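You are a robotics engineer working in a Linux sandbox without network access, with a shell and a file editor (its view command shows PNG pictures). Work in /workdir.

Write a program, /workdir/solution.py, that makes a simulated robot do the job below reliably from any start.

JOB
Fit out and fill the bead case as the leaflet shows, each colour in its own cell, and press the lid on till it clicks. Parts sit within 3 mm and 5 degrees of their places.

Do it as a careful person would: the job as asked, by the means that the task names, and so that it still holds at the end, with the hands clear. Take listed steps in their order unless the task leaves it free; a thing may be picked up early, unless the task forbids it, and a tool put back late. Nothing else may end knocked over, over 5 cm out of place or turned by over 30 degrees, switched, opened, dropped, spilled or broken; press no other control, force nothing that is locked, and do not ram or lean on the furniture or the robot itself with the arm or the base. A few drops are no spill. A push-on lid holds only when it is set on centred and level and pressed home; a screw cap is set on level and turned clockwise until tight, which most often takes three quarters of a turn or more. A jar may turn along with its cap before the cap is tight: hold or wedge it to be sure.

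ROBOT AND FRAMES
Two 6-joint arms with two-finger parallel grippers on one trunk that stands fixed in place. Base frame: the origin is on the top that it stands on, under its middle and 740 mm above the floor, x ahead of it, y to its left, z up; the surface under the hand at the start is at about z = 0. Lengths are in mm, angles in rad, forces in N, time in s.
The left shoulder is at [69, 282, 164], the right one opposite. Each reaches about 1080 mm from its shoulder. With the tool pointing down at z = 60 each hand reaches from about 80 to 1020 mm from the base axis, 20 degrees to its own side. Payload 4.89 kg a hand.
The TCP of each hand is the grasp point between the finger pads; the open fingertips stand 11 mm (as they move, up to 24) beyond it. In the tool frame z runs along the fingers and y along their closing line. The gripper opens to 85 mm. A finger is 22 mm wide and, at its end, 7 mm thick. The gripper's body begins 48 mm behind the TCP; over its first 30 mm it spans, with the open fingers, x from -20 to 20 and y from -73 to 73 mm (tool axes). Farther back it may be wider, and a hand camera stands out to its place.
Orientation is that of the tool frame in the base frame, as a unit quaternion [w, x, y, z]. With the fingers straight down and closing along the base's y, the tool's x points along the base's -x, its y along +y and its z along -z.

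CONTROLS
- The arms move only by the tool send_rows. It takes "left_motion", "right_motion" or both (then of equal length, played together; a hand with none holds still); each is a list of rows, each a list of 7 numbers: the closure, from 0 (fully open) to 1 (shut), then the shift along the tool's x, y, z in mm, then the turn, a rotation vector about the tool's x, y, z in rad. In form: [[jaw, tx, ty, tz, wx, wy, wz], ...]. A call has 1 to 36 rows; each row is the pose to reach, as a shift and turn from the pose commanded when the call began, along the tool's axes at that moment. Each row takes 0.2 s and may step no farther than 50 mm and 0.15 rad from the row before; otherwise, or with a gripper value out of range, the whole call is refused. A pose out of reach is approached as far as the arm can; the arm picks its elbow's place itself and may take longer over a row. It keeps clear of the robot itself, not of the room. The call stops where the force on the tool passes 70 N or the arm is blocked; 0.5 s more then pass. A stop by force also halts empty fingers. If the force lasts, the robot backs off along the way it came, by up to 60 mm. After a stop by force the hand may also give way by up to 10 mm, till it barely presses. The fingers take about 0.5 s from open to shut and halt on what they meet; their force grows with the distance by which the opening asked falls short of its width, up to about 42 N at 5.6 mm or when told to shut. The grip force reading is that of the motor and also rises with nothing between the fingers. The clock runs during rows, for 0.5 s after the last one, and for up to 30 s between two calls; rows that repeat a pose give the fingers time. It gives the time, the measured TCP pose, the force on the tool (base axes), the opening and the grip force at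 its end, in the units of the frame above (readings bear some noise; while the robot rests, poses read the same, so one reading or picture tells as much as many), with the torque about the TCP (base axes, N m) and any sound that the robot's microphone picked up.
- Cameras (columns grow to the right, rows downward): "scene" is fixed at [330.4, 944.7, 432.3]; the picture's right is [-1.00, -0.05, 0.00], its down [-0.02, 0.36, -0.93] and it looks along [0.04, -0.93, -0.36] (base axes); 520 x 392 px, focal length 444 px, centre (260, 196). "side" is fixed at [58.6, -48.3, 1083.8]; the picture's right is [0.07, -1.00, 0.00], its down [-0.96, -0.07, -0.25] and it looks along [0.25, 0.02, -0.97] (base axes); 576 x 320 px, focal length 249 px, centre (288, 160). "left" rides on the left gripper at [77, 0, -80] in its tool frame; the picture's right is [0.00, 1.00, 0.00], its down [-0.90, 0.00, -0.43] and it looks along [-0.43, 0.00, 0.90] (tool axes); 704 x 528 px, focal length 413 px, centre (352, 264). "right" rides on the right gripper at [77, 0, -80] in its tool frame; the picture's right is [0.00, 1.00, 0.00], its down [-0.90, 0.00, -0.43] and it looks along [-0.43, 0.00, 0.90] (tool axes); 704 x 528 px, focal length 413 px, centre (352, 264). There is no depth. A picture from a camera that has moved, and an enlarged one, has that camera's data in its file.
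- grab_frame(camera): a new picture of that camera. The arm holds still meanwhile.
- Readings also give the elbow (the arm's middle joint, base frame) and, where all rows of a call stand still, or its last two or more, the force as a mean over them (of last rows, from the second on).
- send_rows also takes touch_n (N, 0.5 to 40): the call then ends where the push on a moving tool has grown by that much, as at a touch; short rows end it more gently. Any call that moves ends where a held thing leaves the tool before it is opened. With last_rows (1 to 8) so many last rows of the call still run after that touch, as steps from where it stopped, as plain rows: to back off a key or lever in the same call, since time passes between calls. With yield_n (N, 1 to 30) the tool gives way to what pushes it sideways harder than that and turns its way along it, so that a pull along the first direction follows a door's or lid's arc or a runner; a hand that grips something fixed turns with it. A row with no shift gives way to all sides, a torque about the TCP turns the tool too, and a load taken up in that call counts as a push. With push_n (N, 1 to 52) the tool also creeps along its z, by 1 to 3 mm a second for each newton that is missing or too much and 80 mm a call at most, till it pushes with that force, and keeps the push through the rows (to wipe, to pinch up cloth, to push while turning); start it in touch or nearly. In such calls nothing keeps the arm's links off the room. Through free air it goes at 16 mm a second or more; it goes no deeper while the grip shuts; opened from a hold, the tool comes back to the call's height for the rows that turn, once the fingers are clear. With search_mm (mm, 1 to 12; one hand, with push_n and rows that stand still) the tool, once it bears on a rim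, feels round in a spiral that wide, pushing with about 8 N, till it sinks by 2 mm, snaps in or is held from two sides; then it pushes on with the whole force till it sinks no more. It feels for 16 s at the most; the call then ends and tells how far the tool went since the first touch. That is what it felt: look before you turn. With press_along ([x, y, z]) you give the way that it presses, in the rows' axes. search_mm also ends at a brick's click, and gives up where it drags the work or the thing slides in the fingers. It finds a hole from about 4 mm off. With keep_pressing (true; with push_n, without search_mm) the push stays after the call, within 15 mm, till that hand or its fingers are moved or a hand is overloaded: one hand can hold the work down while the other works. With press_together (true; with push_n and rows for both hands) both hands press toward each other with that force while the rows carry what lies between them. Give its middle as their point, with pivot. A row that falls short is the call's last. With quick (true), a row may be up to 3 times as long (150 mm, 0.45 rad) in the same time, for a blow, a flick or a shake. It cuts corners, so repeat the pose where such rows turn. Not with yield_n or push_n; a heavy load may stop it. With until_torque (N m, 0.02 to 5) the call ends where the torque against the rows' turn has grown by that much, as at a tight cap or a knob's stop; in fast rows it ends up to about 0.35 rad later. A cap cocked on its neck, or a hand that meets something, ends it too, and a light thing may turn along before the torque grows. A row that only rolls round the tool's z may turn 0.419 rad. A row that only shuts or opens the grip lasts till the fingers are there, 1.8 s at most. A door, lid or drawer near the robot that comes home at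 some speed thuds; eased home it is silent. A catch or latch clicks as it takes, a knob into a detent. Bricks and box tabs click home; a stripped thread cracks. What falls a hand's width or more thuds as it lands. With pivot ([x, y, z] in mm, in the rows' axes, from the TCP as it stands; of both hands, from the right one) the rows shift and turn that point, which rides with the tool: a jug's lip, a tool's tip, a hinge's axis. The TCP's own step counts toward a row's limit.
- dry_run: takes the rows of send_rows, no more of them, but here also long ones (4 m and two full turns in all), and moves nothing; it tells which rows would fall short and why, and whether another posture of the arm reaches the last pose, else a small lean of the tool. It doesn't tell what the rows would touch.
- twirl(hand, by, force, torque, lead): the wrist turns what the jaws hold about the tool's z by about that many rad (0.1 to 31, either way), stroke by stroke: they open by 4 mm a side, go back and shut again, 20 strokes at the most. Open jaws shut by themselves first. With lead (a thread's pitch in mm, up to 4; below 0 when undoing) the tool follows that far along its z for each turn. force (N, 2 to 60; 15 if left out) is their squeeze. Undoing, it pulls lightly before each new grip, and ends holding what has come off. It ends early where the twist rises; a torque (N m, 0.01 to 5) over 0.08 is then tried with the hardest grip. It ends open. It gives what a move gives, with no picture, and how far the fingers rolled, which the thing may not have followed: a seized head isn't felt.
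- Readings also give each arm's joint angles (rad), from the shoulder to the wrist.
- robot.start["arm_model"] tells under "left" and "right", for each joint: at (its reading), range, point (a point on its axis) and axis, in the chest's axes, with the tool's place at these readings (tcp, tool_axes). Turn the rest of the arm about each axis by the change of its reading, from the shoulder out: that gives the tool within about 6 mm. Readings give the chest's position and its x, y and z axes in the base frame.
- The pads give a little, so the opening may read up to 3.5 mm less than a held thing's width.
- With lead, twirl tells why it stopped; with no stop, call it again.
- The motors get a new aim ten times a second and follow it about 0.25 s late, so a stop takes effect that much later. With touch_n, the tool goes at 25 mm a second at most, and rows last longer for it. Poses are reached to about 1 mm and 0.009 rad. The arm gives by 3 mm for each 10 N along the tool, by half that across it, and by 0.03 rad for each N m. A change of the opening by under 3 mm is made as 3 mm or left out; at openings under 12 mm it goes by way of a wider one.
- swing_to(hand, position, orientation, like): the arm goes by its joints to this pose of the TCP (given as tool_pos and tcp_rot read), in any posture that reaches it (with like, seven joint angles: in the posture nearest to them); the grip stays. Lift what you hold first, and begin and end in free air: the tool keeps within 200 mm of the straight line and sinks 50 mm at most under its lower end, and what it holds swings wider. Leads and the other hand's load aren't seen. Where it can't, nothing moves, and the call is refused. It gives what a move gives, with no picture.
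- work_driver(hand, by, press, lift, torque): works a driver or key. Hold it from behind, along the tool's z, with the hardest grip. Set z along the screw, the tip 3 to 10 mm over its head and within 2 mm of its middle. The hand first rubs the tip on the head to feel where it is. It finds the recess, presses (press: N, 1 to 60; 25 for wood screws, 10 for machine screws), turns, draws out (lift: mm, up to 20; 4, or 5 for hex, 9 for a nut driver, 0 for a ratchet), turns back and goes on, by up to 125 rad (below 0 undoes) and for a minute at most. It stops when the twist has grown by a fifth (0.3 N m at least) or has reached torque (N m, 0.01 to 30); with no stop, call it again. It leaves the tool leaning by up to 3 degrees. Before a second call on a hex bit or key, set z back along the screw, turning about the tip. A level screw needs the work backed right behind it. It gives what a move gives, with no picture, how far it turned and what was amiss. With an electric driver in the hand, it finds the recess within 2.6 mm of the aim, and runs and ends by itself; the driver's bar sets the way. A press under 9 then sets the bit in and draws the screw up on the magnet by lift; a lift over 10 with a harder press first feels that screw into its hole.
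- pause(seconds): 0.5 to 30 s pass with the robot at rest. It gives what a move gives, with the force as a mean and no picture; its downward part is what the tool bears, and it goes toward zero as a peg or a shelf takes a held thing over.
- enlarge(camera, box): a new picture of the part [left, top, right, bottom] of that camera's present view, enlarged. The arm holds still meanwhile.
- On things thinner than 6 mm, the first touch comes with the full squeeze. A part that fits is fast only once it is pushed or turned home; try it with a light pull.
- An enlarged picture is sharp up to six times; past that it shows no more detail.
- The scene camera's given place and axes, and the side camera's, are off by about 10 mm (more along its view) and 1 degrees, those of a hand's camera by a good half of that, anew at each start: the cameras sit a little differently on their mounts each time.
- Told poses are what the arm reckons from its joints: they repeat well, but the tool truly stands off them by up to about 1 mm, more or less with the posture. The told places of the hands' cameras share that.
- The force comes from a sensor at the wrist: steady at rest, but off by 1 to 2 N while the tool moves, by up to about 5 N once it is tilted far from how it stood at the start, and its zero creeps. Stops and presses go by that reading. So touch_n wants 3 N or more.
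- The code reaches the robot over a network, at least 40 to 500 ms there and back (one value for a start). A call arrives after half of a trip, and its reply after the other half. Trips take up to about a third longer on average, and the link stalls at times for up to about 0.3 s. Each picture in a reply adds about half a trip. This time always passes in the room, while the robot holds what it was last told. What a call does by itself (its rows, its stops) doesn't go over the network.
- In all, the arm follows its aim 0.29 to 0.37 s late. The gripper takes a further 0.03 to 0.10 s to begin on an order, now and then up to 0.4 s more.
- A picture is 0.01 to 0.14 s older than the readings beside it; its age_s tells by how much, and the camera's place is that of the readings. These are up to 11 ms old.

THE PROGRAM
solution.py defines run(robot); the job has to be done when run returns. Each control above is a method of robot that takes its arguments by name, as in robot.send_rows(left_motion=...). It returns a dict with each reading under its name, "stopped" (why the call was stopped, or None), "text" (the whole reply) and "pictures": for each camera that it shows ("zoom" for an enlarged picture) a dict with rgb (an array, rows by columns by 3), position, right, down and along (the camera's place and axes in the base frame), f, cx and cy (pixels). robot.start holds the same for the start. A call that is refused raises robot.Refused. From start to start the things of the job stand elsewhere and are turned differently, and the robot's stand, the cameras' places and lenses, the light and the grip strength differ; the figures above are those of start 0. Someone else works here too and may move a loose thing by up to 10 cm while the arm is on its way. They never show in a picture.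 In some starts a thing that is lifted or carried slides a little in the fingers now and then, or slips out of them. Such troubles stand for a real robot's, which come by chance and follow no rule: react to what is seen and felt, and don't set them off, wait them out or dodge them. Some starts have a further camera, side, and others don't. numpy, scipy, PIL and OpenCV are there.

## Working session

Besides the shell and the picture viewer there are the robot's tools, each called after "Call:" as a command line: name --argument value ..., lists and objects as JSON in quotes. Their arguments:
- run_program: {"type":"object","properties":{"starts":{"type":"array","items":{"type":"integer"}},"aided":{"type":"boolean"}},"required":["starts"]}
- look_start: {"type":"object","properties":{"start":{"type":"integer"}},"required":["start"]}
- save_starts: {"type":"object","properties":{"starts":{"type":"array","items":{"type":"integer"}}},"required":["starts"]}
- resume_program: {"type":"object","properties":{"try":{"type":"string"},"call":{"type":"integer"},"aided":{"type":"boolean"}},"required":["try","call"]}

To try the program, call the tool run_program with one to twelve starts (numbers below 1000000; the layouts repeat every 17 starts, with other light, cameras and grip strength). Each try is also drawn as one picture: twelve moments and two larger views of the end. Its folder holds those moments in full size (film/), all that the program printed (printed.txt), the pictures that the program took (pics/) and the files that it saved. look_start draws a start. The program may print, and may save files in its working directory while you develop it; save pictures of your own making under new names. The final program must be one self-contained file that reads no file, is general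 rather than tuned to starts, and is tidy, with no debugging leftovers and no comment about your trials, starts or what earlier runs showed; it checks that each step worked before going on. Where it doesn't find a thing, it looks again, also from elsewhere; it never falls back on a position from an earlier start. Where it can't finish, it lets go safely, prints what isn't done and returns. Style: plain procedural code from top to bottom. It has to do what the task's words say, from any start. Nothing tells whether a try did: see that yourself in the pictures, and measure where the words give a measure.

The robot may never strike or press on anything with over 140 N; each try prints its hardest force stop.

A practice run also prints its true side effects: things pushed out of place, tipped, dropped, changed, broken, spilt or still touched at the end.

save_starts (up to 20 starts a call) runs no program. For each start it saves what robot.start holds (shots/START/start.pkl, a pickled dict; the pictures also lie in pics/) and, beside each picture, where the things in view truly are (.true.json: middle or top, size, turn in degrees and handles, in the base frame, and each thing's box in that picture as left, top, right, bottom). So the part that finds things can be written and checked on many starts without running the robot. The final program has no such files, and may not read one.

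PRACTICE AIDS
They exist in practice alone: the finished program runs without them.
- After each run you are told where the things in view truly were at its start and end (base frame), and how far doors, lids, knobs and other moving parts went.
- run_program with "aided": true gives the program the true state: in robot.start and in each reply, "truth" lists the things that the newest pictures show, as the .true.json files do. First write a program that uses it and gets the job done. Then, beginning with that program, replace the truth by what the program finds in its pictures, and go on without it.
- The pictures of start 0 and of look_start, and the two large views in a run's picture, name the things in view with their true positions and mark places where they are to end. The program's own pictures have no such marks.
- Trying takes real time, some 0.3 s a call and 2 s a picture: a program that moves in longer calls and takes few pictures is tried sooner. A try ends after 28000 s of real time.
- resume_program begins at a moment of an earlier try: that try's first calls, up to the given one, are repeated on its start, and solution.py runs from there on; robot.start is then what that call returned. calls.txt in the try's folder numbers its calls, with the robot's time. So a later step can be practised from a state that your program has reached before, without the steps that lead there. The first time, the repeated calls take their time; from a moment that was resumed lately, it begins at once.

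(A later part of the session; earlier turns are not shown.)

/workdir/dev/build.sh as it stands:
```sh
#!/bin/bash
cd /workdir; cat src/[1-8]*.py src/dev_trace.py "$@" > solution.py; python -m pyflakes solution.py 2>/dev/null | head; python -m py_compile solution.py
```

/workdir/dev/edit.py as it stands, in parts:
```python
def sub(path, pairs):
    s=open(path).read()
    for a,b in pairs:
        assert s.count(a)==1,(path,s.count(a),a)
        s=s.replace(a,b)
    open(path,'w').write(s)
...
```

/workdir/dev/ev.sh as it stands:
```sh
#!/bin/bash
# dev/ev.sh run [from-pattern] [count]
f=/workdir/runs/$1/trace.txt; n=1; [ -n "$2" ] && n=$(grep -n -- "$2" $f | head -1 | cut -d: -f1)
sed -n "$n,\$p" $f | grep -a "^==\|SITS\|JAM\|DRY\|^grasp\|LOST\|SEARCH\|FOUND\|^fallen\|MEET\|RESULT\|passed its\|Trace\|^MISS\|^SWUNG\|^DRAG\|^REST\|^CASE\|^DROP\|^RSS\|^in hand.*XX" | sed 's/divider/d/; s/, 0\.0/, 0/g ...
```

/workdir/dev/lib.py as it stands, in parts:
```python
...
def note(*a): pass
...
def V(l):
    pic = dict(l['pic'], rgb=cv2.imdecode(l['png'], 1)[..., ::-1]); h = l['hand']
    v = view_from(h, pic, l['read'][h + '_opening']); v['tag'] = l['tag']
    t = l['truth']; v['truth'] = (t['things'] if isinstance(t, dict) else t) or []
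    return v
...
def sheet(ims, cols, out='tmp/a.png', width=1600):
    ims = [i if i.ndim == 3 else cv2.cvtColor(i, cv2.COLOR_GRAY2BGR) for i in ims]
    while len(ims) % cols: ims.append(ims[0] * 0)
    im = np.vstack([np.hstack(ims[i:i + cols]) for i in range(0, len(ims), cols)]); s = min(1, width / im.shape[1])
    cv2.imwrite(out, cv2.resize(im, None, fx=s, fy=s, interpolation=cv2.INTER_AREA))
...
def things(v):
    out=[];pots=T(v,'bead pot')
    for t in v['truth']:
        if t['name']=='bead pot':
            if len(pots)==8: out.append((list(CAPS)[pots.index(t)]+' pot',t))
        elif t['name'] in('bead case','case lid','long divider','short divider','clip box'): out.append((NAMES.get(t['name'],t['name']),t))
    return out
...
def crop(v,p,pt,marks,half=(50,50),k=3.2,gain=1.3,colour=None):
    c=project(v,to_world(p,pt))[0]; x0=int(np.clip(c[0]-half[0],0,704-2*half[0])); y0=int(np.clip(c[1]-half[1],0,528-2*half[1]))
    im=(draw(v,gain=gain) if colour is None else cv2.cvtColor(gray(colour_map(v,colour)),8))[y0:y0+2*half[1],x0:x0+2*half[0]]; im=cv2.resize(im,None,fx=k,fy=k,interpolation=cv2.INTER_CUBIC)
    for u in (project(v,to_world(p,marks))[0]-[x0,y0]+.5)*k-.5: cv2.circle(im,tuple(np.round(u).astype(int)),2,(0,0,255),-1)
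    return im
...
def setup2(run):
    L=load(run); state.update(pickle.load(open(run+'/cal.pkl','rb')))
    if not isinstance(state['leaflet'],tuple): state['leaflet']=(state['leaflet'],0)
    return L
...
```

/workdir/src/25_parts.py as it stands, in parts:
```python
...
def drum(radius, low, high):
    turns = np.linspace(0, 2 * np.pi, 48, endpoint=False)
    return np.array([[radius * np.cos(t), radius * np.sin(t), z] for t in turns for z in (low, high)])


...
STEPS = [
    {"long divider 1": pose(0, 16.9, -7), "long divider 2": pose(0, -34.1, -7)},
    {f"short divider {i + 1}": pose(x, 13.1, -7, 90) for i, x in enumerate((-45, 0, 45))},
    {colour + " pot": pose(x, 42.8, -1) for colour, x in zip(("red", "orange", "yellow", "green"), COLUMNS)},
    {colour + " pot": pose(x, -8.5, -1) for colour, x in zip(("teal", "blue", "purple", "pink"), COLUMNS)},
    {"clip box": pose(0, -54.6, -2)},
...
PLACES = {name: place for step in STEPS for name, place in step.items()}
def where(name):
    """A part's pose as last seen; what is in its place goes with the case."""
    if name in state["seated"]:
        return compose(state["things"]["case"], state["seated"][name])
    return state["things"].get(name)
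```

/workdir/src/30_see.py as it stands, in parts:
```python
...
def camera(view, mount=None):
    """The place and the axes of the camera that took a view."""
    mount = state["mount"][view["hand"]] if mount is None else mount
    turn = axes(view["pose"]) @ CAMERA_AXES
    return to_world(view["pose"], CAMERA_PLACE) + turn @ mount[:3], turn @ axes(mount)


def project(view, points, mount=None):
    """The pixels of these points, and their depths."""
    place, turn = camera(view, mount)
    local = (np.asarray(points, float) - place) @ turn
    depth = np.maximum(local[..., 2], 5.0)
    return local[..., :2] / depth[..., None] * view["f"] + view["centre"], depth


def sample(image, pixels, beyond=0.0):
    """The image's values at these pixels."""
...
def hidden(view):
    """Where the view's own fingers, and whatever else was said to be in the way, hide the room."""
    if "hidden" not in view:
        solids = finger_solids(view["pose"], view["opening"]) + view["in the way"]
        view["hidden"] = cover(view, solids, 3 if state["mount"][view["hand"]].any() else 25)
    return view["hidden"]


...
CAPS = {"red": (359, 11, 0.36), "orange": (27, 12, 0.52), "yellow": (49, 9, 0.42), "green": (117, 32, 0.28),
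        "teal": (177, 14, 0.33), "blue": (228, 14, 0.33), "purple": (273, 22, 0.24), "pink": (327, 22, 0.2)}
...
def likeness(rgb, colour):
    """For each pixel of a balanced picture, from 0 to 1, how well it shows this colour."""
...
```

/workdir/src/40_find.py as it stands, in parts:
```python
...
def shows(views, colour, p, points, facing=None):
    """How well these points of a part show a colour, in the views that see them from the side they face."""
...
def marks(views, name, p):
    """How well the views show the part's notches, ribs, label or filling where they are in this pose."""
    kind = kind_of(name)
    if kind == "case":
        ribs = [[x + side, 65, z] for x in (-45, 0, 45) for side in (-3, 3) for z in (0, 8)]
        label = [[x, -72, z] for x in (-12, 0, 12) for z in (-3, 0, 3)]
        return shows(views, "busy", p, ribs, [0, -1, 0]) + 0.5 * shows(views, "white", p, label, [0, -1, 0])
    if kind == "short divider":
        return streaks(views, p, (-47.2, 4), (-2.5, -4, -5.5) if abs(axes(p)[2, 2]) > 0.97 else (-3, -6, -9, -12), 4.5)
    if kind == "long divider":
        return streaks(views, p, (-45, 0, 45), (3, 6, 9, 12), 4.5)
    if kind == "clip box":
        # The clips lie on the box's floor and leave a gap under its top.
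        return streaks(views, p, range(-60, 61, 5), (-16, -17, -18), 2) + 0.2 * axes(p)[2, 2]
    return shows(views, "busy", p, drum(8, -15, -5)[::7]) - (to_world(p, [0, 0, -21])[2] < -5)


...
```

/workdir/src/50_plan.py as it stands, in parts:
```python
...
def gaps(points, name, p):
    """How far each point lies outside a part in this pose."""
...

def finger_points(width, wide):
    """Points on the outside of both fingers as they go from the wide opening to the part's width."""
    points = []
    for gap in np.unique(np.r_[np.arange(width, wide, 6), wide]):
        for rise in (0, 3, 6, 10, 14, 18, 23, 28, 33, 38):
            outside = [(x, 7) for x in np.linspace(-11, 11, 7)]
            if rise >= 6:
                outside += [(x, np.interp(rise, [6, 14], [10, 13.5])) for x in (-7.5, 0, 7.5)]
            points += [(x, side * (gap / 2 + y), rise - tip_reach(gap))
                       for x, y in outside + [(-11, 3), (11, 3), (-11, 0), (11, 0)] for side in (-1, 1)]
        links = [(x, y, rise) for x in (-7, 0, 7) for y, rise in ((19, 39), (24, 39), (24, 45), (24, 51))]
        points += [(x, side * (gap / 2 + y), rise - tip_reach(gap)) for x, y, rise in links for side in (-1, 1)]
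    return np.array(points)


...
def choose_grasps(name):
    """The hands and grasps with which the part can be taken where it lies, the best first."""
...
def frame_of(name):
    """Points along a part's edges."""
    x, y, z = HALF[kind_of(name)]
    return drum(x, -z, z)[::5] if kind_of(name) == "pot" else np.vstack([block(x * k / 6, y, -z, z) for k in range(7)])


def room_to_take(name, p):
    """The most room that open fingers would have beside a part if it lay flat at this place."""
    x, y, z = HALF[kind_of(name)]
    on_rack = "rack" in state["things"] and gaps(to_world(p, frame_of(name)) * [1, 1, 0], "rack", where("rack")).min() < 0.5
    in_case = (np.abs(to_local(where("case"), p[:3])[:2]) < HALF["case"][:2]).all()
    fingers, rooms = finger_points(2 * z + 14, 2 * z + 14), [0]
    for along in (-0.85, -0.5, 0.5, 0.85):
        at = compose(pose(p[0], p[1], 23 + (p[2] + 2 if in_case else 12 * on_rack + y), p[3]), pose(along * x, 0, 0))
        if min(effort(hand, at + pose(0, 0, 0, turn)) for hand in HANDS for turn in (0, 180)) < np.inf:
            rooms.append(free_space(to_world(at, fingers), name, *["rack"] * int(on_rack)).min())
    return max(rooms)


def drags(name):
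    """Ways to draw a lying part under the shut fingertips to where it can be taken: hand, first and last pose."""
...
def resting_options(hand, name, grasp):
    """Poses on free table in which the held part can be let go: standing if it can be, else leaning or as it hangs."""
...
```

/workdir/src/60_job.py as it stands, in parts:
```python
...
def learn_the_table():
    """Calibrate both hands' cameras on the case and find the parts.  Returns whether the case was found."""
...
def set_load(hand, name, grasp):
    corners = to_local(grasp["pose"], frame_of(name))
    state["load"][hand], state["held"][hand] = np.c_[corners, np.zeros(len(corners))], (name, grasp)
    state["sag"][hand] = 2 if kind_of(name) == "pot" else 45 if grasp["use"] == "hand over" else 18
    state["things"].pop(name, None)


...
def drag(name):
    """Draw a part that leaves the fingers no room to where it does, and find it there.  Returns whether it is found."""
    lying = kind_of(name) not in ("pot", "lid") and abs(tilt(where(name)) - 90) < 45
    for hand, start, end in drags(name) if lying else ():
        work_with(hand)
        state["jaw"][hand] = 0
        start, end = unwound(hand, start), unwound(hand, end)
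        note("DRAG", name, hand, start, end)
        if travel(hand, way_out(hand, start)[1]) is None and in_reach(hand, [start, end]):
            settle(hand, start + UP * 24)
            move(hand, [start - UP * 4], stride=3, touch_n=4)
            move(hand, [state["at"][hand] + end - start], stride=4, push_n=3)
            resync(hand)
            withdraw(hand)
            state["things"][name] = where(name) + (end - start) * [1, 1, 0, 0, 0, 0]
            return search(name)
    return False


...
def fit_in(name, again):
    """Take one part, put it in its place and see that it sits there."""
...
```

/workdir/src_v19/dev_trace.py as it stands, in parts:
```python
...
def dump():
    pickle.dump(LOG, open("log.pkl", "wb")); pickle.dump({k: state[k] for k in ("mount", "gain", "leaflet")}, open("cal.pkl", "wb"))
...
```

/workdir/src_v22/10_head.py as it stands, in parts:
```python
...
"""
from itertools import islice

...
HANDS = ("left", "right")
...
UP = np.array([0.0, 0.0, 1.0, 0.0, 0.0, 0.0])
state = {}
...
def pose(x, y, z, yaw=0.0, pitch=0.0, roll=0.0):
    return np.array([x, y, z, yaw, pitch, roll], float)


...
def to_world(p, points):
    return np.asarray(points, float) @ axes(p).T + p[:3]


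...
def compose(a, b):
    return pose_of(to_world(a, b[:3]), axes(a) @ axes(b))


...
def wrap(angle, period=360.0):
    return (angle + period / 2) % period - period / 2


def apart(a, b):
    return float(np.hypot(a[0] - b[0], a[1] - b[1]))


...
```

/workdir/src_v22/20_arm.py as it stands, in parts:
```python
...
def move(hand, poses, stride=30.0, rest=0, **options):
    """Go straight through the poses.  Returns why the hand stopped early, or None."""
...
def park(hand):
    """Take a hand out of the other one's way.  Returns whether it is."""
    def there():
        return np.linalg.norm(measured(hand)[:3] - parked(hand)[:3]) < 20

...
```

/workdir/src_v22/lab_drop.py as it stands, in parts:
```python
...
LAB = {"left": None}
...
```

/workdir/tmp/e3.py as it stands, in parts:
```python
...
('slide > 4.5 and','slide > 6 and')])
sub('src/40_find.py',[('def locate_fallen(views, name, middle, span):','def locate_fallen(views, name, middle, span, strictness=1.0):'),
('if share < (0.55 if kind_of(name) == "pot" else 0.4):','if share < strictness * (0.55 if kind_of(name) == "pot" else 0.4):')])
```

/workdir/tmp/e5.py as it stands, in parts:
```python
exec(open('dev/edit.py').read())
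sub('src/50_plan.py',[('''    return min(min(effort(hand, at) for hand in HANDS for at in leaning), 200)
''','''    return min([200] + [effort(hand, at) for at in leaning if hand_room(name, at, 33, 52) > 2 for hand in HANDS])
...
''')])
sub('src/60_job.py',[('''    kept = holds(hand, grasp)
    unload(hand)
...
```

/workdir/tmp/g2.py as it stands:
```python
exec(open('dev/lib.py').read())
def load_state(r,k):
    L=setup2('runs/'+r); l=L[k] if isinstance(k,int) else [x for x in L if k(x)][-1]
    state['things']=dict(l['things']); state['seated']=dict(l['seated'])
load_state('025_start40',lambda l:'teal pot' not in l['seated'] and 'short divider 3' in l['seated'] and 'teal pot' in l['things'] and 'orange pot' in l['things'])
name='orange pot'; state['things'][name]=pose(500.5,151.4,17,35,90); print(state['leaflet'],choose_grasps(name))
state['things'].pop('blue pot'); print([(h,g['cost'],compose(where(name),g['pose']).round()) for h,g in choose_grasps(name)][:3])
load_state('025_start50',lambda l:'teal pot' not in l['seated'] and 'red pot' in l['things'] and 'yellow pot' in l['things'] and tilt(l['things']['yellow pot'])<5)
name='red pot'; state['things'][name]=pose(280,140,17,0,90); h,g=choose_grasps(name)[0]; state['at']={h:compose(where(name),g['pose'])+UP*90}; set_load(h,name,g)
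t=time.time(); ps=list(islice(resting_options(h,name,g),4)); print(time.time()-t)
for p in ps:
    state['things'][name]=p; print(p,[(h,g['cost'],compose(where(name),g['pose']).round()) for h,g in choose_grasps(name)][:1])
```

```bash
cd /workdir && cat > tmp/e6.py <<'E'
exec(open('dev/edit.py').read())
sub('src/50_plan.py',[('''    on_rack = "rack" in state["things"] and gaps(to_world(p, frame_of(name)) * [1, 1, 0], "rack", where("rack")).min() < 0.5
''','''    outline_below = to_world(p, frame_of(name)) * [1, 1, 0]
    on_rack = p[2] > y + 3 and "rack" in state["things"] and gaps(outline_below, "rack", where("rack")).min() < 0.5
'''),
('def finger_points(width, wide):','@lru_cache(None)\ndef finger_points(width, wide):')])
sub('src/10_head.py',[('from itertools import islice','from functools import lru_cache\nfrom itertools import islice')])
sub('src/60_job.py',[('''            move(hand, [state["at"][hand] + end - start], stride=4, push_n=3)
''','''            move(hand, [state["at"][hand]] * 6 + [state["at"][hand] + end - start], stride=4, push_n=3)
''')])
sub('src/40_find.py',[('''    return shows(views, "busy", p, drum(8, -15, -5)[::7]) - (to_world(p, [0, 0, -21])[2] < -5)
''','''    # A pot's foot can't be under the table, and one that is level with it stands there.
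    foot = to_world(p, [0, 0, -21])[2]
    return shows(views, "busy", p, drum(8, -15, -5)[::7]) - (foot < -5) + (-5 <= foot < 7)
''')])
E
python tmp/e6.py; cat >> tmp/g2.py <<'E'
load_state('025_start42',lambda l:'orange pot' in l['things'] and 'orange pot' not in l['seated'] and 'red pot' in l['seated'])
name='orange pot'; state['things'][name]=pose(260,220,17,-120,90); h,g=choose_grasps(name)[0]; print(h,g['cost']); state['at']={h:compose(where(name),g['pose'])+UP*90}; set_load(h,name,g)
t=time.time(); ps=list(islice(resting_options(h,name,g),3)); print(time.time()-t)
for p in ps:
    state['things'][name]=p; print(p,[(h,g['cost'],compose(where(name),g['pose']).round()) for h,g in choose_grasps(name)][:1])
load_state('025_start40',lambda l:'short divider 2' in l['seated'] and 'short divider 3' not in l['seated'] and 'search' in l['tag'])
name='short divider 3'; state['things'][name]=pose(336.4, 243.1, 1.5, -34.3, 0, 90.0)
for h,a,b in drags(name):
    state['things'][name]=pose(336.4, 243.1, 1.5, -34.3, 0, 90.0)+b-a; print(b-a,len(choose_grasps(name)))
E
python tmp/g2.py | tail -9;  W=130 dev/ev.sh 025_start48 "== pink pot" 60 | grep -v "^fallen\|^SEARCH" | sed -n 4,11p
```

```text
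[300. 140.  17.  30.  90.   0.] [('left', 56.0, array([321., 152.,  23.,  30.,  55.,   0.]))]
left 130.0
3.175166368484497
[ 280.  220.   17. -150.   90.    0.] [('left', 85.0, array([259., 208.,  29.,  30., -40.,  -0.]))]
[ 260.  180.   17. -150.   90.    0.] [('left', 85.0, array([239., 168.,  29.,  30., -40.,  -0.]))]
[260. 240.  17. -30.  90.   0.] [('left', 56.0, array([281., 228.,  23., -30.,  55.,   0.]))]
[-58.96 -11.14   0.     0.     0.     0.  ] 4
[-39.3   -7.43   0.     0.     0.     0.  ] 8
[-58.73  12.27   0.     0.     0.     0.  ] 0
LOST pink pot [333.4, -53.9, 147.7, 71.5, 0, 0]
FOUND pink pot [390.6, -14.0, 17.0, 87.0, 90.0, 0] | true [-1.0, 0.6, 0] yaw 89.0 tilt 88
grasp pink pot right set down 58 [390.6, -14.0, 32.1, -3.0, 0, 0]
REST pink pot [440.0, -40.0, 17.0, 90.0, 90.0, 0] [440.0, -40.0, 32.1, 0, 0, 0]
FOUND pink pot [441.1, -39.9, 17.0, 89.0, 90.0, 0] | true [-0.2, 1.1, 0] yaw -90.0 tilt 88
grasp pink pot right set down 52 [441.3, -29.9, 33.2, 89.0, 0, 0]
REST pink pot [440.0, -40.0, 17.0, 90.0, 90.0, 0] [440.0, -30.0, 33.2, 90.0, 0, 0]
FOUND pink pot [441.3, -41.0, 17.0, 88.8, 90.0, 0] | true [-0.0, 1.3, -1.0] yaw -89.8 tilt 88
```

```bash
cd /workdir && cat > src/lab_pots.py <<'E'
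def do_the_job():
    for hand in HANDS: move(hand, [state["at"][hand] * [1, 1, 0, 1, 1, 1] + UP * 345])
    for hand in HANDS: park(hand)
    learn_the_table()
    LAB["rng"] = random.Random(int(abs(where("case")[0]) * 1000))
    LAB["todo"] = [n for n in PLACES if "pot" in n]
    for step in STEPS[2:4]:
        for attempt in range(3):
            for name in step:
                if name not in state["seated"]: fit_in(name, attempt > 0)
        for name in step: note("RESULT", name, name in state["seated"]); name in state["seated"] or print("FAILED", name, end="; ")
    state["seated"].update({n: PLACES[n] for n in PLACES if "pot" not in n})
E
sed -i 's/LAB\["rng"\].choice(\[.*\]))$/LAB["rng"].choice([LAB["rng"].uniform(40, 90), LAB["rng"].uniform(60, 130), LAB["rng"].uniform(70, 220)]))/' src/lab_drop.py; grep -n "uniform" src/lab_drop.py; dev/build.sh src/lab_drop.py src/lab_pots.py; cat > dev/brief.sh <<'E'
#!/bin/bash
for r in "$@"; do echo -n "$r "; W=130 /workdir/dev/ev.sh $r "" 900 | grep -v "^fallen\|^FOUND\|^RESULT\|^SITS\|^RSS\|^SWUNG\|^LOST" | sed 's/put in.*/P/; s/set down.*/S/; s/hand over.*/H/; s/^SEARCH.*/?/' | awk '{printf "%s ", ($1=="==")? "|"$2 $4":" : ($1=="grasp")? $NF : substr($1,1,4)}' | cut -c1-1100; echo; done
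E
chmod +x dev/brief.sh
```

```text
9:        LAB["todo"].remove(name); LAB["left"] = (hand, LAB["rng"].choice([LAB["rng"].uniform(40, 90), LAB["rng"].uniform(60, 130), LAB["rng"].uniform(70, 220)]))
```

Call:
run_program --starts '[53,54,58,59,65,67]' --aided true

```text
start 53: the program ran to its end; ended at 2575 s after 1629 calls; force stops 0; side effects: none; picture: runs/026_start53/film.png
truly, at the start (base frame, mm): bead case middle [302.0, 44.0, 26.0], turned -86.0 degrees; long divider middle [405.0, 282.0, 19.0], turned -93.0 degrees; long divider middle [372.0, 284.0, 19.0], turned -93.0 degrees; short divider middle [273.0, 288.0, 19.0], turned -93.0 degrees; short divider middle [306.0, 287.0, 19.0], turned -93.0 degrees; short divider middle [339.0, 285.0, 19.0], turned -93.0 degrees; bead pot middle [65.0, -209.0, 21.0], turned 81.0 degrees; bead pot middle [418.0, -19.0, 21.0], turned 86.0 degrees; bead pot middle [151.0, 315.0, 21.0], turned -163.0 degrees; bead pot middle [82.0, -270.0, 21.0], turned -3.0 degrees; bead pot middle [182.0, 102.0, 21.0], turned 113.0 degrees; bead pot middle [52.0, 164.0, 21.0], turned 68.0 degrees; bead pot middle [100.0, -36.0, 21.0], turned 113.0 degrees; bead pot middle [118.0, 100.0, 21.0], turned 153.0 degrees; clip box middle [174.0, 195.0, 20.0], turned -176.0 degrees; case lid middle [337.0, -186.0, 19.0], turned -98.0 degrees
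truly, at the end (base frame, mm): bead case middle [302.0, 44.0, 26.0], turned -86.0 degrees; long divider middle [405.0, 282.0, 19.0], turned -93.0 degrees; long divider middle [372.0, 284.0, 19.0], turned -93.0 degrees; short divider middle [273.0, 288.0, 19.0], turned -93.0 degrees; short divider middle [306.0, 287.0, 19.0], turned -93.0 degrees; short divider middle [339.0, 285.0, 19.0], turned -93.0 degrees; bead pot middle [339.0, 117.0, 25.0], turned 96.0 degrees; bead pot middle [344.0, 69.0, 25.0], turned -108.0 degrees; bead pot middle [347.0, 25.0, 25.0], turned 150.0 degrees; bead pot middle [350.0, -22.0, 25.0], turned 60.0 degrees; bead pot middle [152.0, 27.0, 21.0], turned -148.0 degrees; bead pot middle [292.0, 66.0, 25.0], turned 15.0 degrees; bead pot middle [296.0, 21.0, 25.0], turned 139.0 degrees; bead pot middle [299.0, -24.0, 25.0], turned 116.0 degrees; clip box middle [174.0, 195.0, 20.0], turned -176.0 degrees; case lid middle [337.0, -186.0, 19.0], turned -98.0 degrees
FAILED teal pot; Not in place: teal pot

start 54: the program ran to its end; ended at 1953 s after 1202 calls; force stops 0; side effects: none; picture: runs/026_start54/film.png
truly, at the start (base frame, mm): bead case middle [347.0, -24.0, 26.0], turned 83.0 degrees; long divider middle [439.0, 236.0, 19.0], turned -114.0 degrees; long divider middle [409.0, 250.0, 19.0], turned -114.0 degrees; short divider middle [319.0, 290.0, 19.0], turned -114.0 degrees; short divider middle [349.0, 277.0, 19.0], turned -114.0 degrees; short divider middle [379.0, 263.0, 19.0], turned -114.0 degrees; bead pot middle [470.0, -123.0, 21.0], turned 92.0 degrees; bead pot middle [131.0, 47.0, 21.0], turned 26.0 degrees; bead pot middle [147.0, 303.0, 21.0], turned 97.0 degrees; bead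 pot middle [473.0, -11.0, 21.0], turned 91.0 degrees; bead pot middle [136.0, 135.0, 21.0], turned -152.0 degrees; bead pot middle [216.0, -308.0, 21.0], turned 152.0 degrees; bead pot middle [204.0, 28.0, 21.0], turned 81.0 degrees; bead pot middle [208.0, 279.0, 21.0], turned 2.0 degrees; clip box middle [150.0, -95.0, 20.0], turned 75.0 degrees; case lid middle [388.0, -324.0, 19.0], turned -90.0 degrees
truly, at the end (base frame, mm): bead case middle [346.0, -24.0, 26.0], turned 83.0 degrees; long divider middle [439.0, 236.0, 19.0], turned -114.0 degrees; long divider middle [409.0, 250.0, 19.0], turned -114.0 degrees; short divider middle [319.0, 290.0, 19.0], turned -114.0 degrees; short divider middle [349.0, 277.0, 19.0], turned -114.0 degrees; short divider middle [379.0, 263.0, 19.0], turned -114.0 degrees; bead pot middle [296.0, -86.0, 25.0], turned 72.0 degrees; bead pot middle [302.0, -41.0, 25.0], turned 4.0 degrees; bead pot middle [307.0, 3.0, 25.0], turned 4.0 degrees; bead pot middle [312.0, 49.0, 25.0], turned -12.0 degrees; bead pot middle [346.0, -91.0, 25.0], turned 142.0 degrees; bead pot middle [351.0, -46.0, 25.0], turned 119.0 degrees; bead pot middle [357.0, -2.0, 25.0], turned 43.0 degrees; bead pot middle [362.0, 43.0, 25.0], turned -61.0 degrees; clip box middle [150.0, -95.0, 20.0], turned 75.0 degrees; case lid middle [388.0, -324.0, 19.0], turned -90.0 degrees
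The case is filled and its lid is on.

start 58: the program ran to its end; ended at 2312 s after 1390 calls; force stops 0; side effects: none; picture: runs/026_start58/film.png
truly, at the start (base frame, mm): bead case middle [305.0, 49.0, 26.0], turned 81.0 degrees; long divider middle [451.0, 271.0, 19.0], turned -85.0 degrees; long divider middle [419.0, 269.0, 19.0], turned -85.0 degrees; short divider middle [320.0, 260.0, 19.0], turned -85.0 degrees; short divider middle [353.0, 263.0, 19.0], turned -85.0 degrees; short divider middle [386.0, 266.0, 19.0], turned -85.0 degrees; bead pot middle [102.0, 30.0, 21.0], turned 85.0 degrees; bead pot middle [169.0, 80.0, 21.0], turned -164.0 degrees; bead pot middle [437.0, 99.0, 21.0], turned -120.0 degrees; bead pot middle [128.0, -166.0, 21.0], turned -134.0 degrees; bead pot middle [223.0, 305.0, 21.0], turned -1.0 degrees; bead pot middle [397.0, -99.0, 21.0], turned 168.0 degrees; bead pot middle [20.0, 176.0, 21.0], turned 1.0 degrees; bead pot middle [166.0, 243.0, 21.0], turned -33.0 degrees; clip box middle [253.0, -93.0, 20.0], turned -2.0 degrees; case lid middle [369.0, -244.0, 19.0], turned 95.0 degrees
truly, at the end (base frame, mm): bead case middle [305.0, 49.0, 26.0], turned 81.0 degrees; long divider middle [451.0, 271.0, 19.0], turned -85.0 degrees; long divider middle [419.0, 269.0, 19.0], turned -85.0 degrees; short divider middle [320.0, 260.0, 19.0], turned -85.0 degrees; short divider middle [353.0, 263.0, 19.0], turned -85.0 degrees; short divider middle [386.0, 266.0, 19.0], turned -85.0 degrees; bead pot middle [253.0, -11.0, 25.0], turned 168.0 degrees; bead pot middle [258.0, 31.0, 25.0], turned 130.0 degrees; bead pot middle [267.0, 77.0, 25.0], turned 171.0 degrees; bead pot middle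 [273.0, 122.0, 25.0], turned -125.0 degrees; bead pot middle [175.0, 335.0, 21.0], turned 121.0 degrees; bead pot middle [310.0, 26.0, 25.0], turned 78.0 degrees; bead pot middle [317.0, 71.0, 25.0], turned -69.0 degrees; bead pot middle [324.0, 114.0, 25.0], turned -110.0 degrees; clip box middle [253.0, -93.0, 20.0], turned -2.0 degrees; case lid middle [369.0, -244.0, 19.0], turned 95.0 degrees
FAILED teal pot; Not in place: teal pot

start 59: the program ran to its end; ended at 1667 s after 1010 calls; force stops 0; side effects: none; picture: runs/026_start59/film.png
truly, at the start (base frame, mm): bead case middle [340.0, 25.0, 26.0], turned 83.0 degrees; long divider middle [483.0, 314.0, 19.0], turned -96.0 degrees; long divider middle [451.0, 317.0, 19.0], turned -96.0 degrees; short divider middle [352.0, 327.0, 19.0], turned -96.0 degrees; short divider middle [385.0, 324.0, 19.0], turned -96.0 degrees; short divider middle [418.0, 321.0, 19.0], turned -96.0 degrees; bead pot middle [113.0, -145.0, 21.0], turned -50.0 degrees; bead pot middle [141.0, 97.0, 21.0], turned -90.0 degrees; bead pot middle [102.0, 9.0, 21.0], turned -41.0 degrees; bead pot middle [116.0, -66.0, 21.0], turned -10.0 degrees; bead pot middle [285.0, 316.0, 21.0], turned -171.0 degrees; bead pot middle [470.0, 71.0, 21.0], turned -153.0 degrees; bead pot middle [407.0, 184.0, 21.0], turned 153.0 degrees; bead pot middle [351.0, 451.0, 21.0], turned -73.0 degrees; clip box middle [175.0, 302.0, 20.0], turned -97.0 degrees; case lid middle [379.0, -239.0, 19.0], turned -102.0 degrees
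truly, at the end (base frame, mm): bead case middle [340.0, 25.0, 26.0], turned 83.0 degrees; long divider middle [483.0, 314.0, 19.0], turned -96.0 degrees; long divider middle [451.0, 317.0, 19.0], turned -96.0 degrees; short divider middle [352.0, 328.0, 19.0], turned -96.0 degrees; short divider middle [385.0, 324.0, 19.0], turned -96.0 degrees; short divider middle [418.0, 321.0, 19.0], turned -96.0 degrees; bead pot middle [288.0, -36.0, 25.0], turned -61.0 degrees; bead pot middle [295.0, 7.0, 25.0], turned -166.0 degrees; bead pot middle [300.0, 53.0, 25.0], turned -109.0 degrees; bead pot middle [306.0, 97.0, 25.0], turned -68.0 degrees; bead pot middle [338.0, -43.0, 25.0], turned 92.0 degrees; bead pot middle [345.0, 1.0, 25.0], turned 138.0 degrees; bead pot middle [351.0, 46.0, 25.0], turned 94.0 degrees; bead pot middle [356.0, 91.0, 25.0], turned 40.0 degrees; clip box middle [175.0, 302.0, 20.0], turned -97.0 degrees; case lid middle [379.0, -239.0, 19.0], turned -102.0 degrees
The case is filled and its lid is on.

start 65: the program ran to its end; ended at 2293 s after 1468 calls; force stops 0; side effects: none; picture: runs/026_start65/film.png
truly, at the start (base frame, mm): bead case middle [293.0, 22.0, 26.0], turned -94.0 degrees; long divider middle [459.0, 221.0, 19.0], turned -86.0 degrees; long divider middle [426.0, 218.0, 19.0], turned -86.0 degrees; short divider middle [328.0, 211.0, 19.0], turned -86.0 degrees; short divider middle [360.0, 213.0, 19.0], turned -86.0 degrees; short divider middle [393.0, 216.0, 19.0], turned -86.0 degrees; bead pot middle [130.0, -291.0, 21.0], turned 168.0 degrees; bead pot middle [421.0, 7.0, 21.0], turned -13.0 degrees; bead pot middle [555.0, 320.0, 21.0], turned -14.0 degrees; bead pot middle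 [234.0, -227.0, 21.0], turned 7.0 degrees; bead pot middle [334.0, 324.0, 21.0], turned -128.0 degrees; bead pot middle [38.0, -131.0, 21.0], turned -56.0 degrees; bead pot middle [99.0, 126.0, 21.0], turned 73.0 degrees; bead pot middle [485.0, -24.0, 21.0], turned -52.0 degrees; clip box middle [125.0, -13.0, 20.0], turned 80.0 degrees; case lid middle [407.0, -330.0, 19.0], turned -114.0 degrees
truly, at the end (base frame, mm): bead case middle [294.0, 22.0, 26.0], turned -94.0 degrees; long divider middle [459.0, 221.0, 19.0], turned -86.0 degrees; long divider middle [426.0, 218.0, 19.0], turned -86.0 degrees; short divider middle [328.0, 211.0, 19.0], turned -86.0 degrees; short divider middle [360.0, 213.0, 19.0], turned -86.0 degrees; short divider middle [393.0, 216.0, 19.0], turned -86.0 degrees; bead pot middle [155.0, -321.0, 21.0], turned 130.0 degrees; bead pot middle [340.0, 41.0, 25.0], turned -44.0 degrees; bead pot middle [334.0, -3.0, 25.0], turned -128.0 degrees; bead pot middle [332.0, -49.0, 25.0], turned 30.0 degrees; bead pot middle [291.0, 91.0, 25.0], turned 165.0 degrees; bead pot middle [288.0, 44.0, 25.0], turned 52.0 degrees; bead pot middle [284.0, 0.0, 25.0], turned 34.0 degrees; bead pot middle [281.0, -45.0, 25.0], turned 65.0 degrees; clip box middle [125.0, -13.0, 20.0], turned 80.0 degrees; case lid middle [407.0, -330.0, 19.0], turned -114.0 degrees
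FAILED red pot; Not in place: red pot

start 67: the program ran to its end; ended at 2376 s after 1504 calls; force stops 0; side effects: none; picture: runs/026_start67/film.png
truly, at the start (base frame, mm): bead case middle [269.0, -17.0, 26.0], turned -88.0 degrees; long divider middle [430.0, 257.0, 19.0], turned -86.0 degrees; long divider middle [397.0, 255.0, 19.0], turned -86.0 degrees; short divider middle [298.0, 247.0, 19.0], turned -86.0 degrees; short divider middle [331.0, 250.0, 19.0], turned -86.0 degrees; short divider middle [364.0, 252.0, 19.0], turned -86.0 degrees; bead pot middle [66.0, 101.0, 21.0], turned -75.0 degrees; bead pot middle [269.0, -229.0, 21.0], turned -88.0 degrees; bead pot middle [310.0, 347.0, 21.0], turned 49.0 degrees; bead pot middle [91.0, -274.0, 21.0], turned 6.0 degrees; bead pot middle [234.0, 345.0, 21.0], turned -76.0 degrees; bead pot middle [421.0, -71.0, 21.0], turned 4.0 degrees; bead pot middle [507.0, 290.0, 21.0], turned 69.0 degrees; bead pot middle [131.0, -146.0, 21.0], turned 168.0 degrees; clip box middle [159.0, 203.0, 20.0], turned 120.0 degrees; case lid middle [428.0, -338.0, 19.0], turned -93.0 degrees
truly, at the end (base frame, mm): bead case middle [269.0, -17.0, 26.0], turned -88.0 degrees; long divider middle [430.0, 257.0, 19.0], turned -86.0 degrees; long divider middle [397.0, 255.0, 19.0], turned -86.0 degrees; short divider middle [298.0, 247.0, 19.0], turned -86.0 degrees; short divider middle [331.0, 250.0, 19.0], turned -86.0 degrees; short divider middle [364.0, 252.0, 19.0], turned -86.0 degrees; bead pot middle [308.0, 53.0, 25.0], turned -55.0 degrees; bead pot middle [311.0, 7.0, 25.0], turned -9.0 degrees; bead pot middle [312.0, -39.0, 25.0], turned -10.0 degrees; bead pot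 middle [314.0, -84.0, 25.0], turned -171.0 degrees; bead pot middle [145.0, 301.0, 21.0], turned -89.0 degrees; bead pot middle [260.0, 5.0, 25.0], turned 64.0 degrees; bead pot middle [261.0, -40.0, 25.0], turned -76.0 degrees; bead pot middle [263.0, -85.0, 25.0], turned -176.0 degrees; clip box middle [159.0, 203.0, 20.0], turned 120.0 degrees; case lid middle [428.0, -338.0, 19.0], turned -93.0 degrees
FAILED teal pot; Not in place: teal pot
```

```bash
cd /workdir && dev/brief.sh 026_start53 026_start54 026_start58 026_start59 026_start65 026_start67; for a in "53 teal" "58 teal" "65 red" "67 teal"; do set -- $a; W=130 dev/ev.sh 026_start$1 "== $2 pot" 300 | grep "$2" | grep -v "^SEARCH" | head -9; grep -a "^upturned" runs/026_start$1/trace.txt | head -3; echo; done
```

```text
026_start53 |red: S REST DROP ? S REST ? S REST P |orange: P DROP ? S REST ? S REST ? P |yellow: S DROP ? S REST P |green: S ? S REST P |teal: P DROP ? |blue: P DROP ? P |purple: P DROP ? DRY DRY DRY DRY DRY S ? S REST ? S REST P |pink: P DROP ? S REST ? S REST ? S ? S REST ? S REST P |teal: ? DRY DRY DRY DRY DRY DRY DRY DRY DRY DRY |teal: ? DRY DRY DRY DRY DRY DRY DRY DRY DRY DRY DRY DRY DRY DRY DRY 

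026_start54 |red: P DROP ? S REST ? S REST ? S REST P |orange: P DROP ? DRY S REST ? S ? S REST P |yellow: S DROP ? S REST P |green: P DROP ? P |teal: P DROP ? P |blue: S REST DROP ? S REST ? S REST P |purple: P ? P DROP ? S REST ? S ? S REST P |pink: S REST DROP ? S REST P 

026_start58 |red: P DROP ? S ? S REST ? DRY DRY DRY DRY DRY S REST P |orange: P DROP ? P |yellow: P DROP ? P |green: P DROP ? S REST P |teal: S REST DROP ? |blue: P DROP ? S REST ? S REST P |purple: P DROP ? S REST P |pink: S REST DROP ? S REST P |teal: ? |teal: ? 

026_start59 |red: P DROP ? S REST ? S REST P |orange: P DROP ? S REST ? S REST P |yellow: P DROP ? DRY P |green: P DROP ? P |teal: P DROP ? S REST ? S REST P |blue: P DROP ? P |purple: P DROP ? S REST ? S REST P |pink: P DROP ? P 

026_start65 |red: S REST DROP ? |orange: P DROP ? S REST ? S REST P |yellow: P DROP ? S REST P |green: P DROP ? S REST ? S REST P |red: ? |red: ? |teal: P DROP ? P |blue: P DROP ? S REST ? S REST P |purple: P DROP ? P ? P |pink: P DROP ? S REST ? S REST P 

026_start67 |red: P DROP ? S REST ? S REST P |orange: P DROP ? S REST P |yellow: P DROP ? P |green: S ? S REST DROP ? S REST ? S REST P |teal: S REST DROP ? |blue: P DROP ? P |purple: P DROP ? S REST ? S REST P |pink: P DROP ? S REST ? S REST P |teal: ? |teal: ? 

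== teal pot
grasp teal pot left put in 52 [182.7, 102.6, 56.7, -24.1, 0, 0]
LOST teal pot [194.3, 105.9, 145.1, -31.0, 0, 0]
fallen teal pot 0.38 [158.2, 22.8, 17.0, 21.6, 89.6, -90.3]
fallen teal pot 0.44 [140.9, 27.8, 3.8, -3.5, 63.8, -4.9]
fallen teal pot 0.31 [150.1, 38.0, 11.9, -83.8, 79.3, -3.8]
fallen teal pot 0.45 [140.9, 28.2, 3.8, -2.0, 63.0, -2.9]
fallen teal pot 0.26 [371.7, -16.8, 17.9, -73.7, 73.3, -169.9]
== teal pot
upturned 0.16 [254.2, 86.2, 21.0, 0.0, 180.0, 0.0]
upturned 0.0 None
upturned 0.17 [153.1, 27.4, 21.0, 0.0, 180.0, 0.0]

== teal pot
grasp teal pot left set down 52 [227.3, 301.9, 46.5, -28.4, 20.0, 0]
REST teal pot [260.0, 260.0, 21.0, 0, 0, 0] [263.0, 258.3, 46.5, -30.0, 20.0, 0]
fallen teal pot 0.52 [303.3, 114.3, 17.4, -94.3, 71.3, -176.8]
fallen teal pot 0.51 [220.7, 82.8, 28.9, -8.2, 79.6, 0.4]
fallen teal pot 0.33 [291.7, 115.9, 20.9, 98.5, 78.1, -21.2]
fallen teal pot 0.5 [221.2, 82.9, 32.0, 40.1, 88.5, 47.5]
fallen teal pot 0.34 [306.1, 125.4, 12.4, -147.8, 82.3, 16.2]
== teal pot
upturned 0.14 [283.7, 122.3, 21.0, 0.0, 180.0, 0.0]
upturned 0.24 [175.2, 332.2, 21.0, 0.0, 180.0, 0.0]
upturned 0.11 [294.6, 118.8, 21.0, 0.0, 180.0, 0.0]

== red pot
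grasp red pot right set down 52 [133.6, -283.9, 45.3, 74.9, 35.0, 0]
REST red pot [300.0, -160.0, 21.0, 15.0, 0, 0] [300.0, -154.2, 45.3, 90.0, 35.0, 0]
fallen red pot 0.43 [152.8, -328.0, 13.2, -77.1, 84.6, -137.3]
fallen red pot 0.53 [155.2, -332.6, 6.3, 71.9, 81.9, -13.3]
fallen red pot 0.31 [145.9, -319.4, 2.2, 2.6, 51.3, 5.4]
fallen red pot 0.62 [154.9, -333.8, 4.4, 103.1, 81.5, 15.4]
fallen red pot 0.33 [154.3, -307.5, 6.5, 85.4, 81.8, 173.8]
== red pot
upturned 0.43 [155.6, -324.3, 21.0, 0.0, 180.0, 0.0]
upturned 0.45 [156.7, -320.5, 21.0, 0.0, 180.0, 0.0]
upturned 0.0 None

== teal pot
grasp teal pot left set down 52 [236.1, 342.5, 46.5, -31.4, 20.0, 0]
REST teal pot [280.0, 140.0, 21.0, 0, 0, 0] [283.0, 138.3, 46.5, -30.0, 20.0, 0]
fallen teal pot 0.41 [217.2, 84.9, 17.9, -106.3, 63.7, 0]
fallen teal pot 0.36 [262.7, 89.5, 18.4, -96.2, 80.4, -4.9]
fallen teal pot 0.11 [489.6, 38.4, 46.4, 3.9, 22.4, -0.2]
fallen teal pot 0.38 [261.6, 90.4, 20.9, -121.2, 79.5, -18.0]
fallen teal pot 0.24 [139.3, 292.7, 15.3, 18.8, 80.5, 1.7]
== teal pot
upturned 0.74 [50.8, 174.9, 21.0, 0.0, 180.0, 0.0]
upturned 0.74 [50.7, 175.1, 21.0, 0.0, 180.0, 0.0]
upturned 0.67 [55.8, -264.3, 21.0, 0.0, 180.0, 0.0]
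```

```bash
cd /workdir && cat > tmp/s2.py <<'E'
exec(open('dev/lib.py').read())
ims=[]
for r,c,at in (('026_start53','teal',(152,27)),('026_start58','teal',(175,335)),('026_start65','red',(155,-321)),('026_start67','teal',(145,301))):
    L=setup2('runs/'+r); p=pose(*at,21); c_=[]
    for i,l in enumerate(L):
        if 'search' not in l['tag']: continue
        t=l['truth']; t=(t['things'] if isinstance(t,dict) else t) or []
        t=[x for x in t if x['name']=='bead pot' and apart(x['centre'],p)<3]
        if not t: continue
        v=V(l); px,d=project(v,p[:3])
        if 60<px[0]<644 and 60<px[1]<468 and sample(hidden(v),px[None])[0]<.1:
            e=camera(v)[0]-p[:3]; key=(round(d/40),round(np.degrees(np.arctan2(np.hypot(*e[:2]),e[2]))/12))
            if key not in [x[0] for x in c_]: c_.append((key,i,v,t[0]['tilt']))
    print(r,[(x[0],x[1],x[3]) for x in c_])
    c_=sorted(c_,key=lambda x:x[0])
    for x in [c_[int(j)] for j in np.linspace(0,len(c_)-1,4)]:
        for col in (None,c): ims.append(crop(x[2],p,[0,0,0],np.zeros((0,3)),k=2,gain=1.1,colour=col))
sheet(ims,8)
E
python tmp/s2.py
```

```text
026_start53 [((6, 2), 117, 180), ((8, 4), 118, 180), ((8, 3), 120, 180), ((11, 2), 124, 180), ((11, 3), 125, 180), ((11, 1), 130, 180), ((9, 4), 132, 180), ((7, 3), 133, 180), ((7, 2), 136, 180), ((8, 2), 165, 180), ((5, 2), 169, 180), ((6, 3), 170, 180), ((7, 1), 174, 180), ((6, 1), 176, 180), ((10, 4), 183, 180), ((8, 5), 187, 180), ((6, 4), 188, 180), ((5, 3), 202, 180), ((7, 4), 205, 180)]
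026_start58 [((8, 4), 109, 180), ((6, 1), 110, 180), ((6, 2), 111, 180), ((8, 3), 112, 180), ((11, 3), 122, 180), ((11, 2), 123, 180), ((11, 5), 126, 180), ((9, 5), 127, 180), ((9, 4), 185, 180), ((7, 4), 189, 180), ((5, 3), 191, 180)]
026_start65 [((9, 4), 27, 180), ((8, 3), 29, 180), ((11, 3), 39, 180), ((11, 2), 40, 180), ((9, 3), 41, 180), ((7, 3), 42, 180), ((9, 1), 44, 180), ((10, 5), 74, 180), ((12, 5), 76, 180), ((6, 4), 113, 180), ((7, 4), 115, 180), ((8, 4), 118, 180), ((10, 4), 120, 180), ((8, 5), 122, 180), ((6, 3), 255, 180), ((14, 6), 269, 180), ((13, 5), 305, 180)]
026_start67 [((8, 4), 122, 180), ((7, 2), 123, 180), ((8, 3), 125, 180), ((11, 3), 135, 180), ((11, 2), 136, 180), ((9, 3), 137, 180), ((9, 5), 138, 180), ((11, 5), 140, 180), ((10, 5), 154, 180), ((12, 5), 177, 180), ((6, 3), 256, 180), ((9, 4), 270, 180)]
```

View /workdir/tmp/a.png

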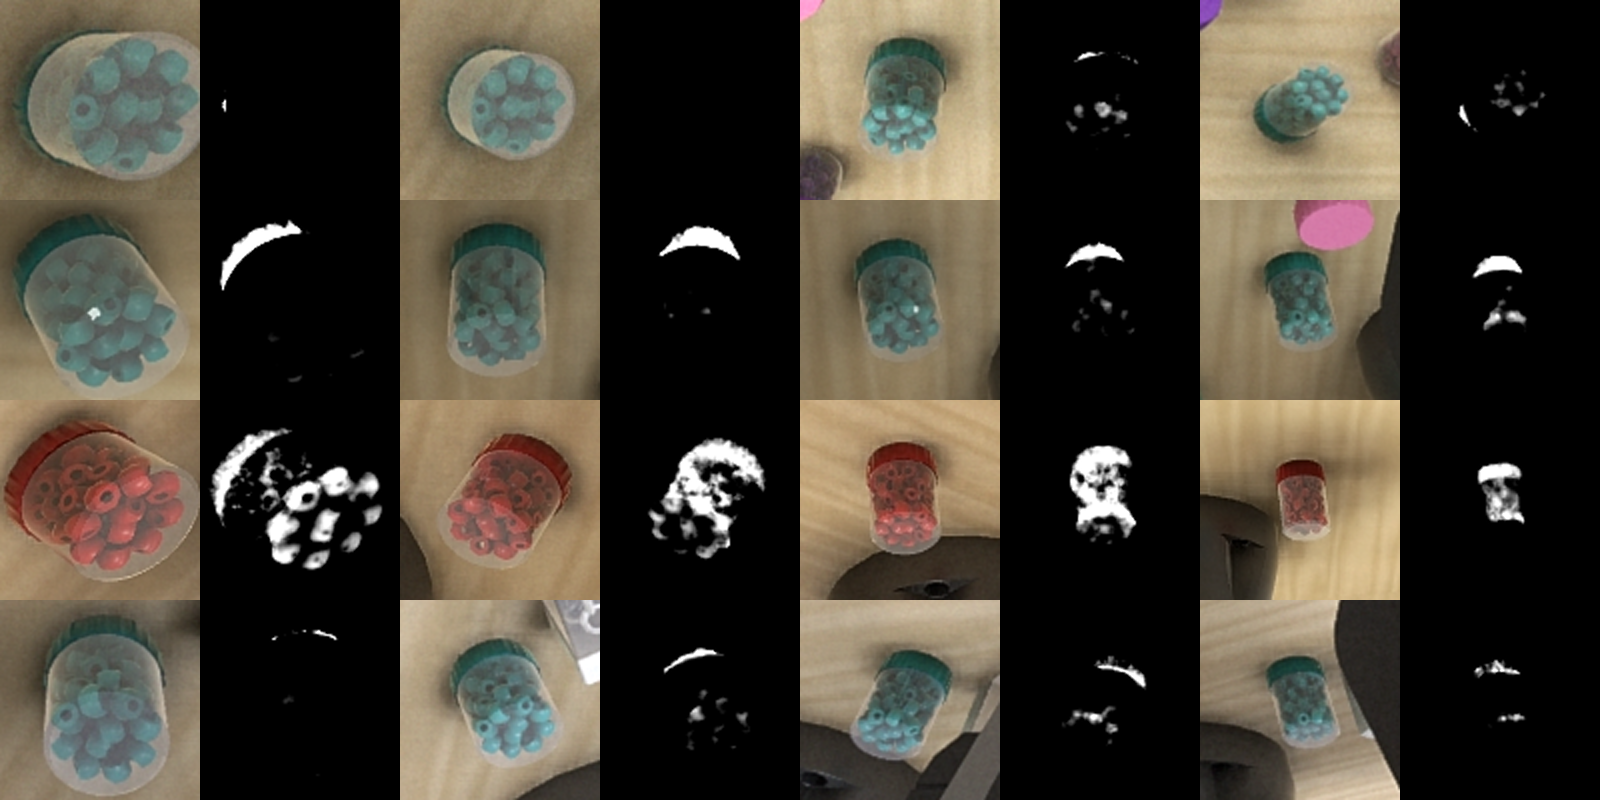

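```bash
cd /workdir && cat > tmp/bead.py <<'E'
exec(open('dev/lib.py').read())
B=defaultdict(list);C=defaultdict(list)
for r in sorted(glob.glob('runs/02[3-6]_*')):
    L=setup2(r)[:24]
    for l in L[::2]:
        v=V(l); rgb=cv2.GaussianBlur(v['rgb'].astype(np.float32),(0,0),.6)*state['gain'][v['hand']]
        for n,t in things(v):
            if 'pot' not in n: continue
            p=pose(*t['centre']); e=camera(v)[0]-p[:3]
            if np.hypot(*e[:2])<0.9*e[2]: continue
            u=np.r_[e[:2],0]/np.hypot(*e[:2]); w=np.cross(u,[0,0,1])
            px=project(v,[p[:3]+u*12+w*a+[0,0,z] for a in (-5,0,5) for z in (-14,-10,-6)])[0]; pc=project(v,[p[:3]+u*16+w*a+[0,0,15] for a in (-5,0,5)])[0]
            if sample(hidden(v),np.vstack([px,pc]),1.0).max()>.1: continue
            B[n[:-4]].append(np.median(sample(rgb,px),0)); C[n[:-4]].append(np.median(sample(rgb,pc),0))
pickle.dump((dict(B),dict(C)),open('tmp/bead.pkl','wb'))
for S in (B,C):
  for n in CAPS:
    c=np.array(S[n],np.float32)[None]; h=cv2.cvtColor(c,cv2.COLOR_RGB2HSV)[0]; m=CAPS[n][0]
    print(n,len(h),CAPS[n],'dh',np.percentile(wrap(h[:,0]-m),[15,50,85]).round(),'s',np.percentile(h[:,1],[15,50,85]),'v',np.percentile(h[:,2],[15,50,85]),'like %.2f %.2f'%(likeness(c,n).mean(),likeness(c,'shaded '+n).mean()))
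E
python tmp/bead.py; rm tmp/pb_*.pkl; python dev/potbench.py make; du -sh tmp
```

```text
red 24 (359, 11, 0.36) dh [ 8. 11. 14.] s [0.37 0.4  0.42] v [0.47 0.52 0.56] like 0.31 0.31
orange 23 (27, 12, 0.52) dh [-7. -5. -3.] s [0.38 0.42 0.47] v [0.5  0.54 0.6 ] like 0.00 0.00
yellow 9 (49, 9, 0.42) dh [-12. -11. -10.] s [0.44 0.46 0.5 ] v [0.54 0.58 0.61] like 0.03 0.03
green 17 (117, 32, 0.28) dh [-46. -35. -26.] s [0.23 0.25 0.28] v [0.38 0.42 0.44] like 0.07 0.07
teal 19 (177, 14, 0.33) dh [-51. -38. -24.] s [0.12 0.15 0.18] v [0.44 0.49 0.55] like 0.00 0.03
blue 15 (228, 14, 0.33) dh [23. 26. 50.] s [0.1  0.14 0.17] v [0.38 0.44 0.53] like 0.00 0.16
purple 22 (273, 22, 0.24) dh [18. 51. 74.] s [0.13 0.15 0.19] v [0.43 0.48 0.53] like 0.01 0.11
pink 13 (327, 22, 0.2) dh [20. 30. 37.] s [0.26 0.27 0.29] v [0.51 0.57 0.69] like 0.17 0.38
red 24 (359, 11, 0.36) dh [3. 3. 4.] s [0.78 0.79 0.8 ] v [0.77 0.81 0.85] like 1.00 1.00
orange 23 (27, 12, 0.52) dh [-1.  0.  1.] s [0.83 0.85 0.87] v [0.77 0.89 0.99] like 1.00 1.00
yellow 9 (49, 9, 0.42) dh [-4. -4. -2.] s [0.85 0.87 0.88] v [0.85 0.92 1.01] like 1.00 1.00
green 17 (117, 32, 0.28) dh [-8. -4. -1.] s [0.59 0.6  0.62] v [0.5  0.57 0.61] like 1.00 1.00
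teal 19 (177, 14, 0.33) dh [-6. -3. -1.] s [0.65 0.7  0.72] v [0.64 0.71 0.8 ] like 1.00 1.00
blue 15 (228, 14, 0.33) dh [-1. -0.  0.] s [0.61 0.63 0.7 ] v [0.63 0.66 0.75] like 1.00 1.00
purple 22 (273, 22, 0.24) dh [ 1.  6. 10.] s [0.52 0.54 0.6 ] v [0.57 0.62 0.72] like 1.00 1.00
pink 13 (327, 22, 0.2) dh [ 8. 12. 14.] s [0.45 0.46 0.47] v [0.83 0.9  1.06] like 1.00 1.00
424
919M	tmp
```

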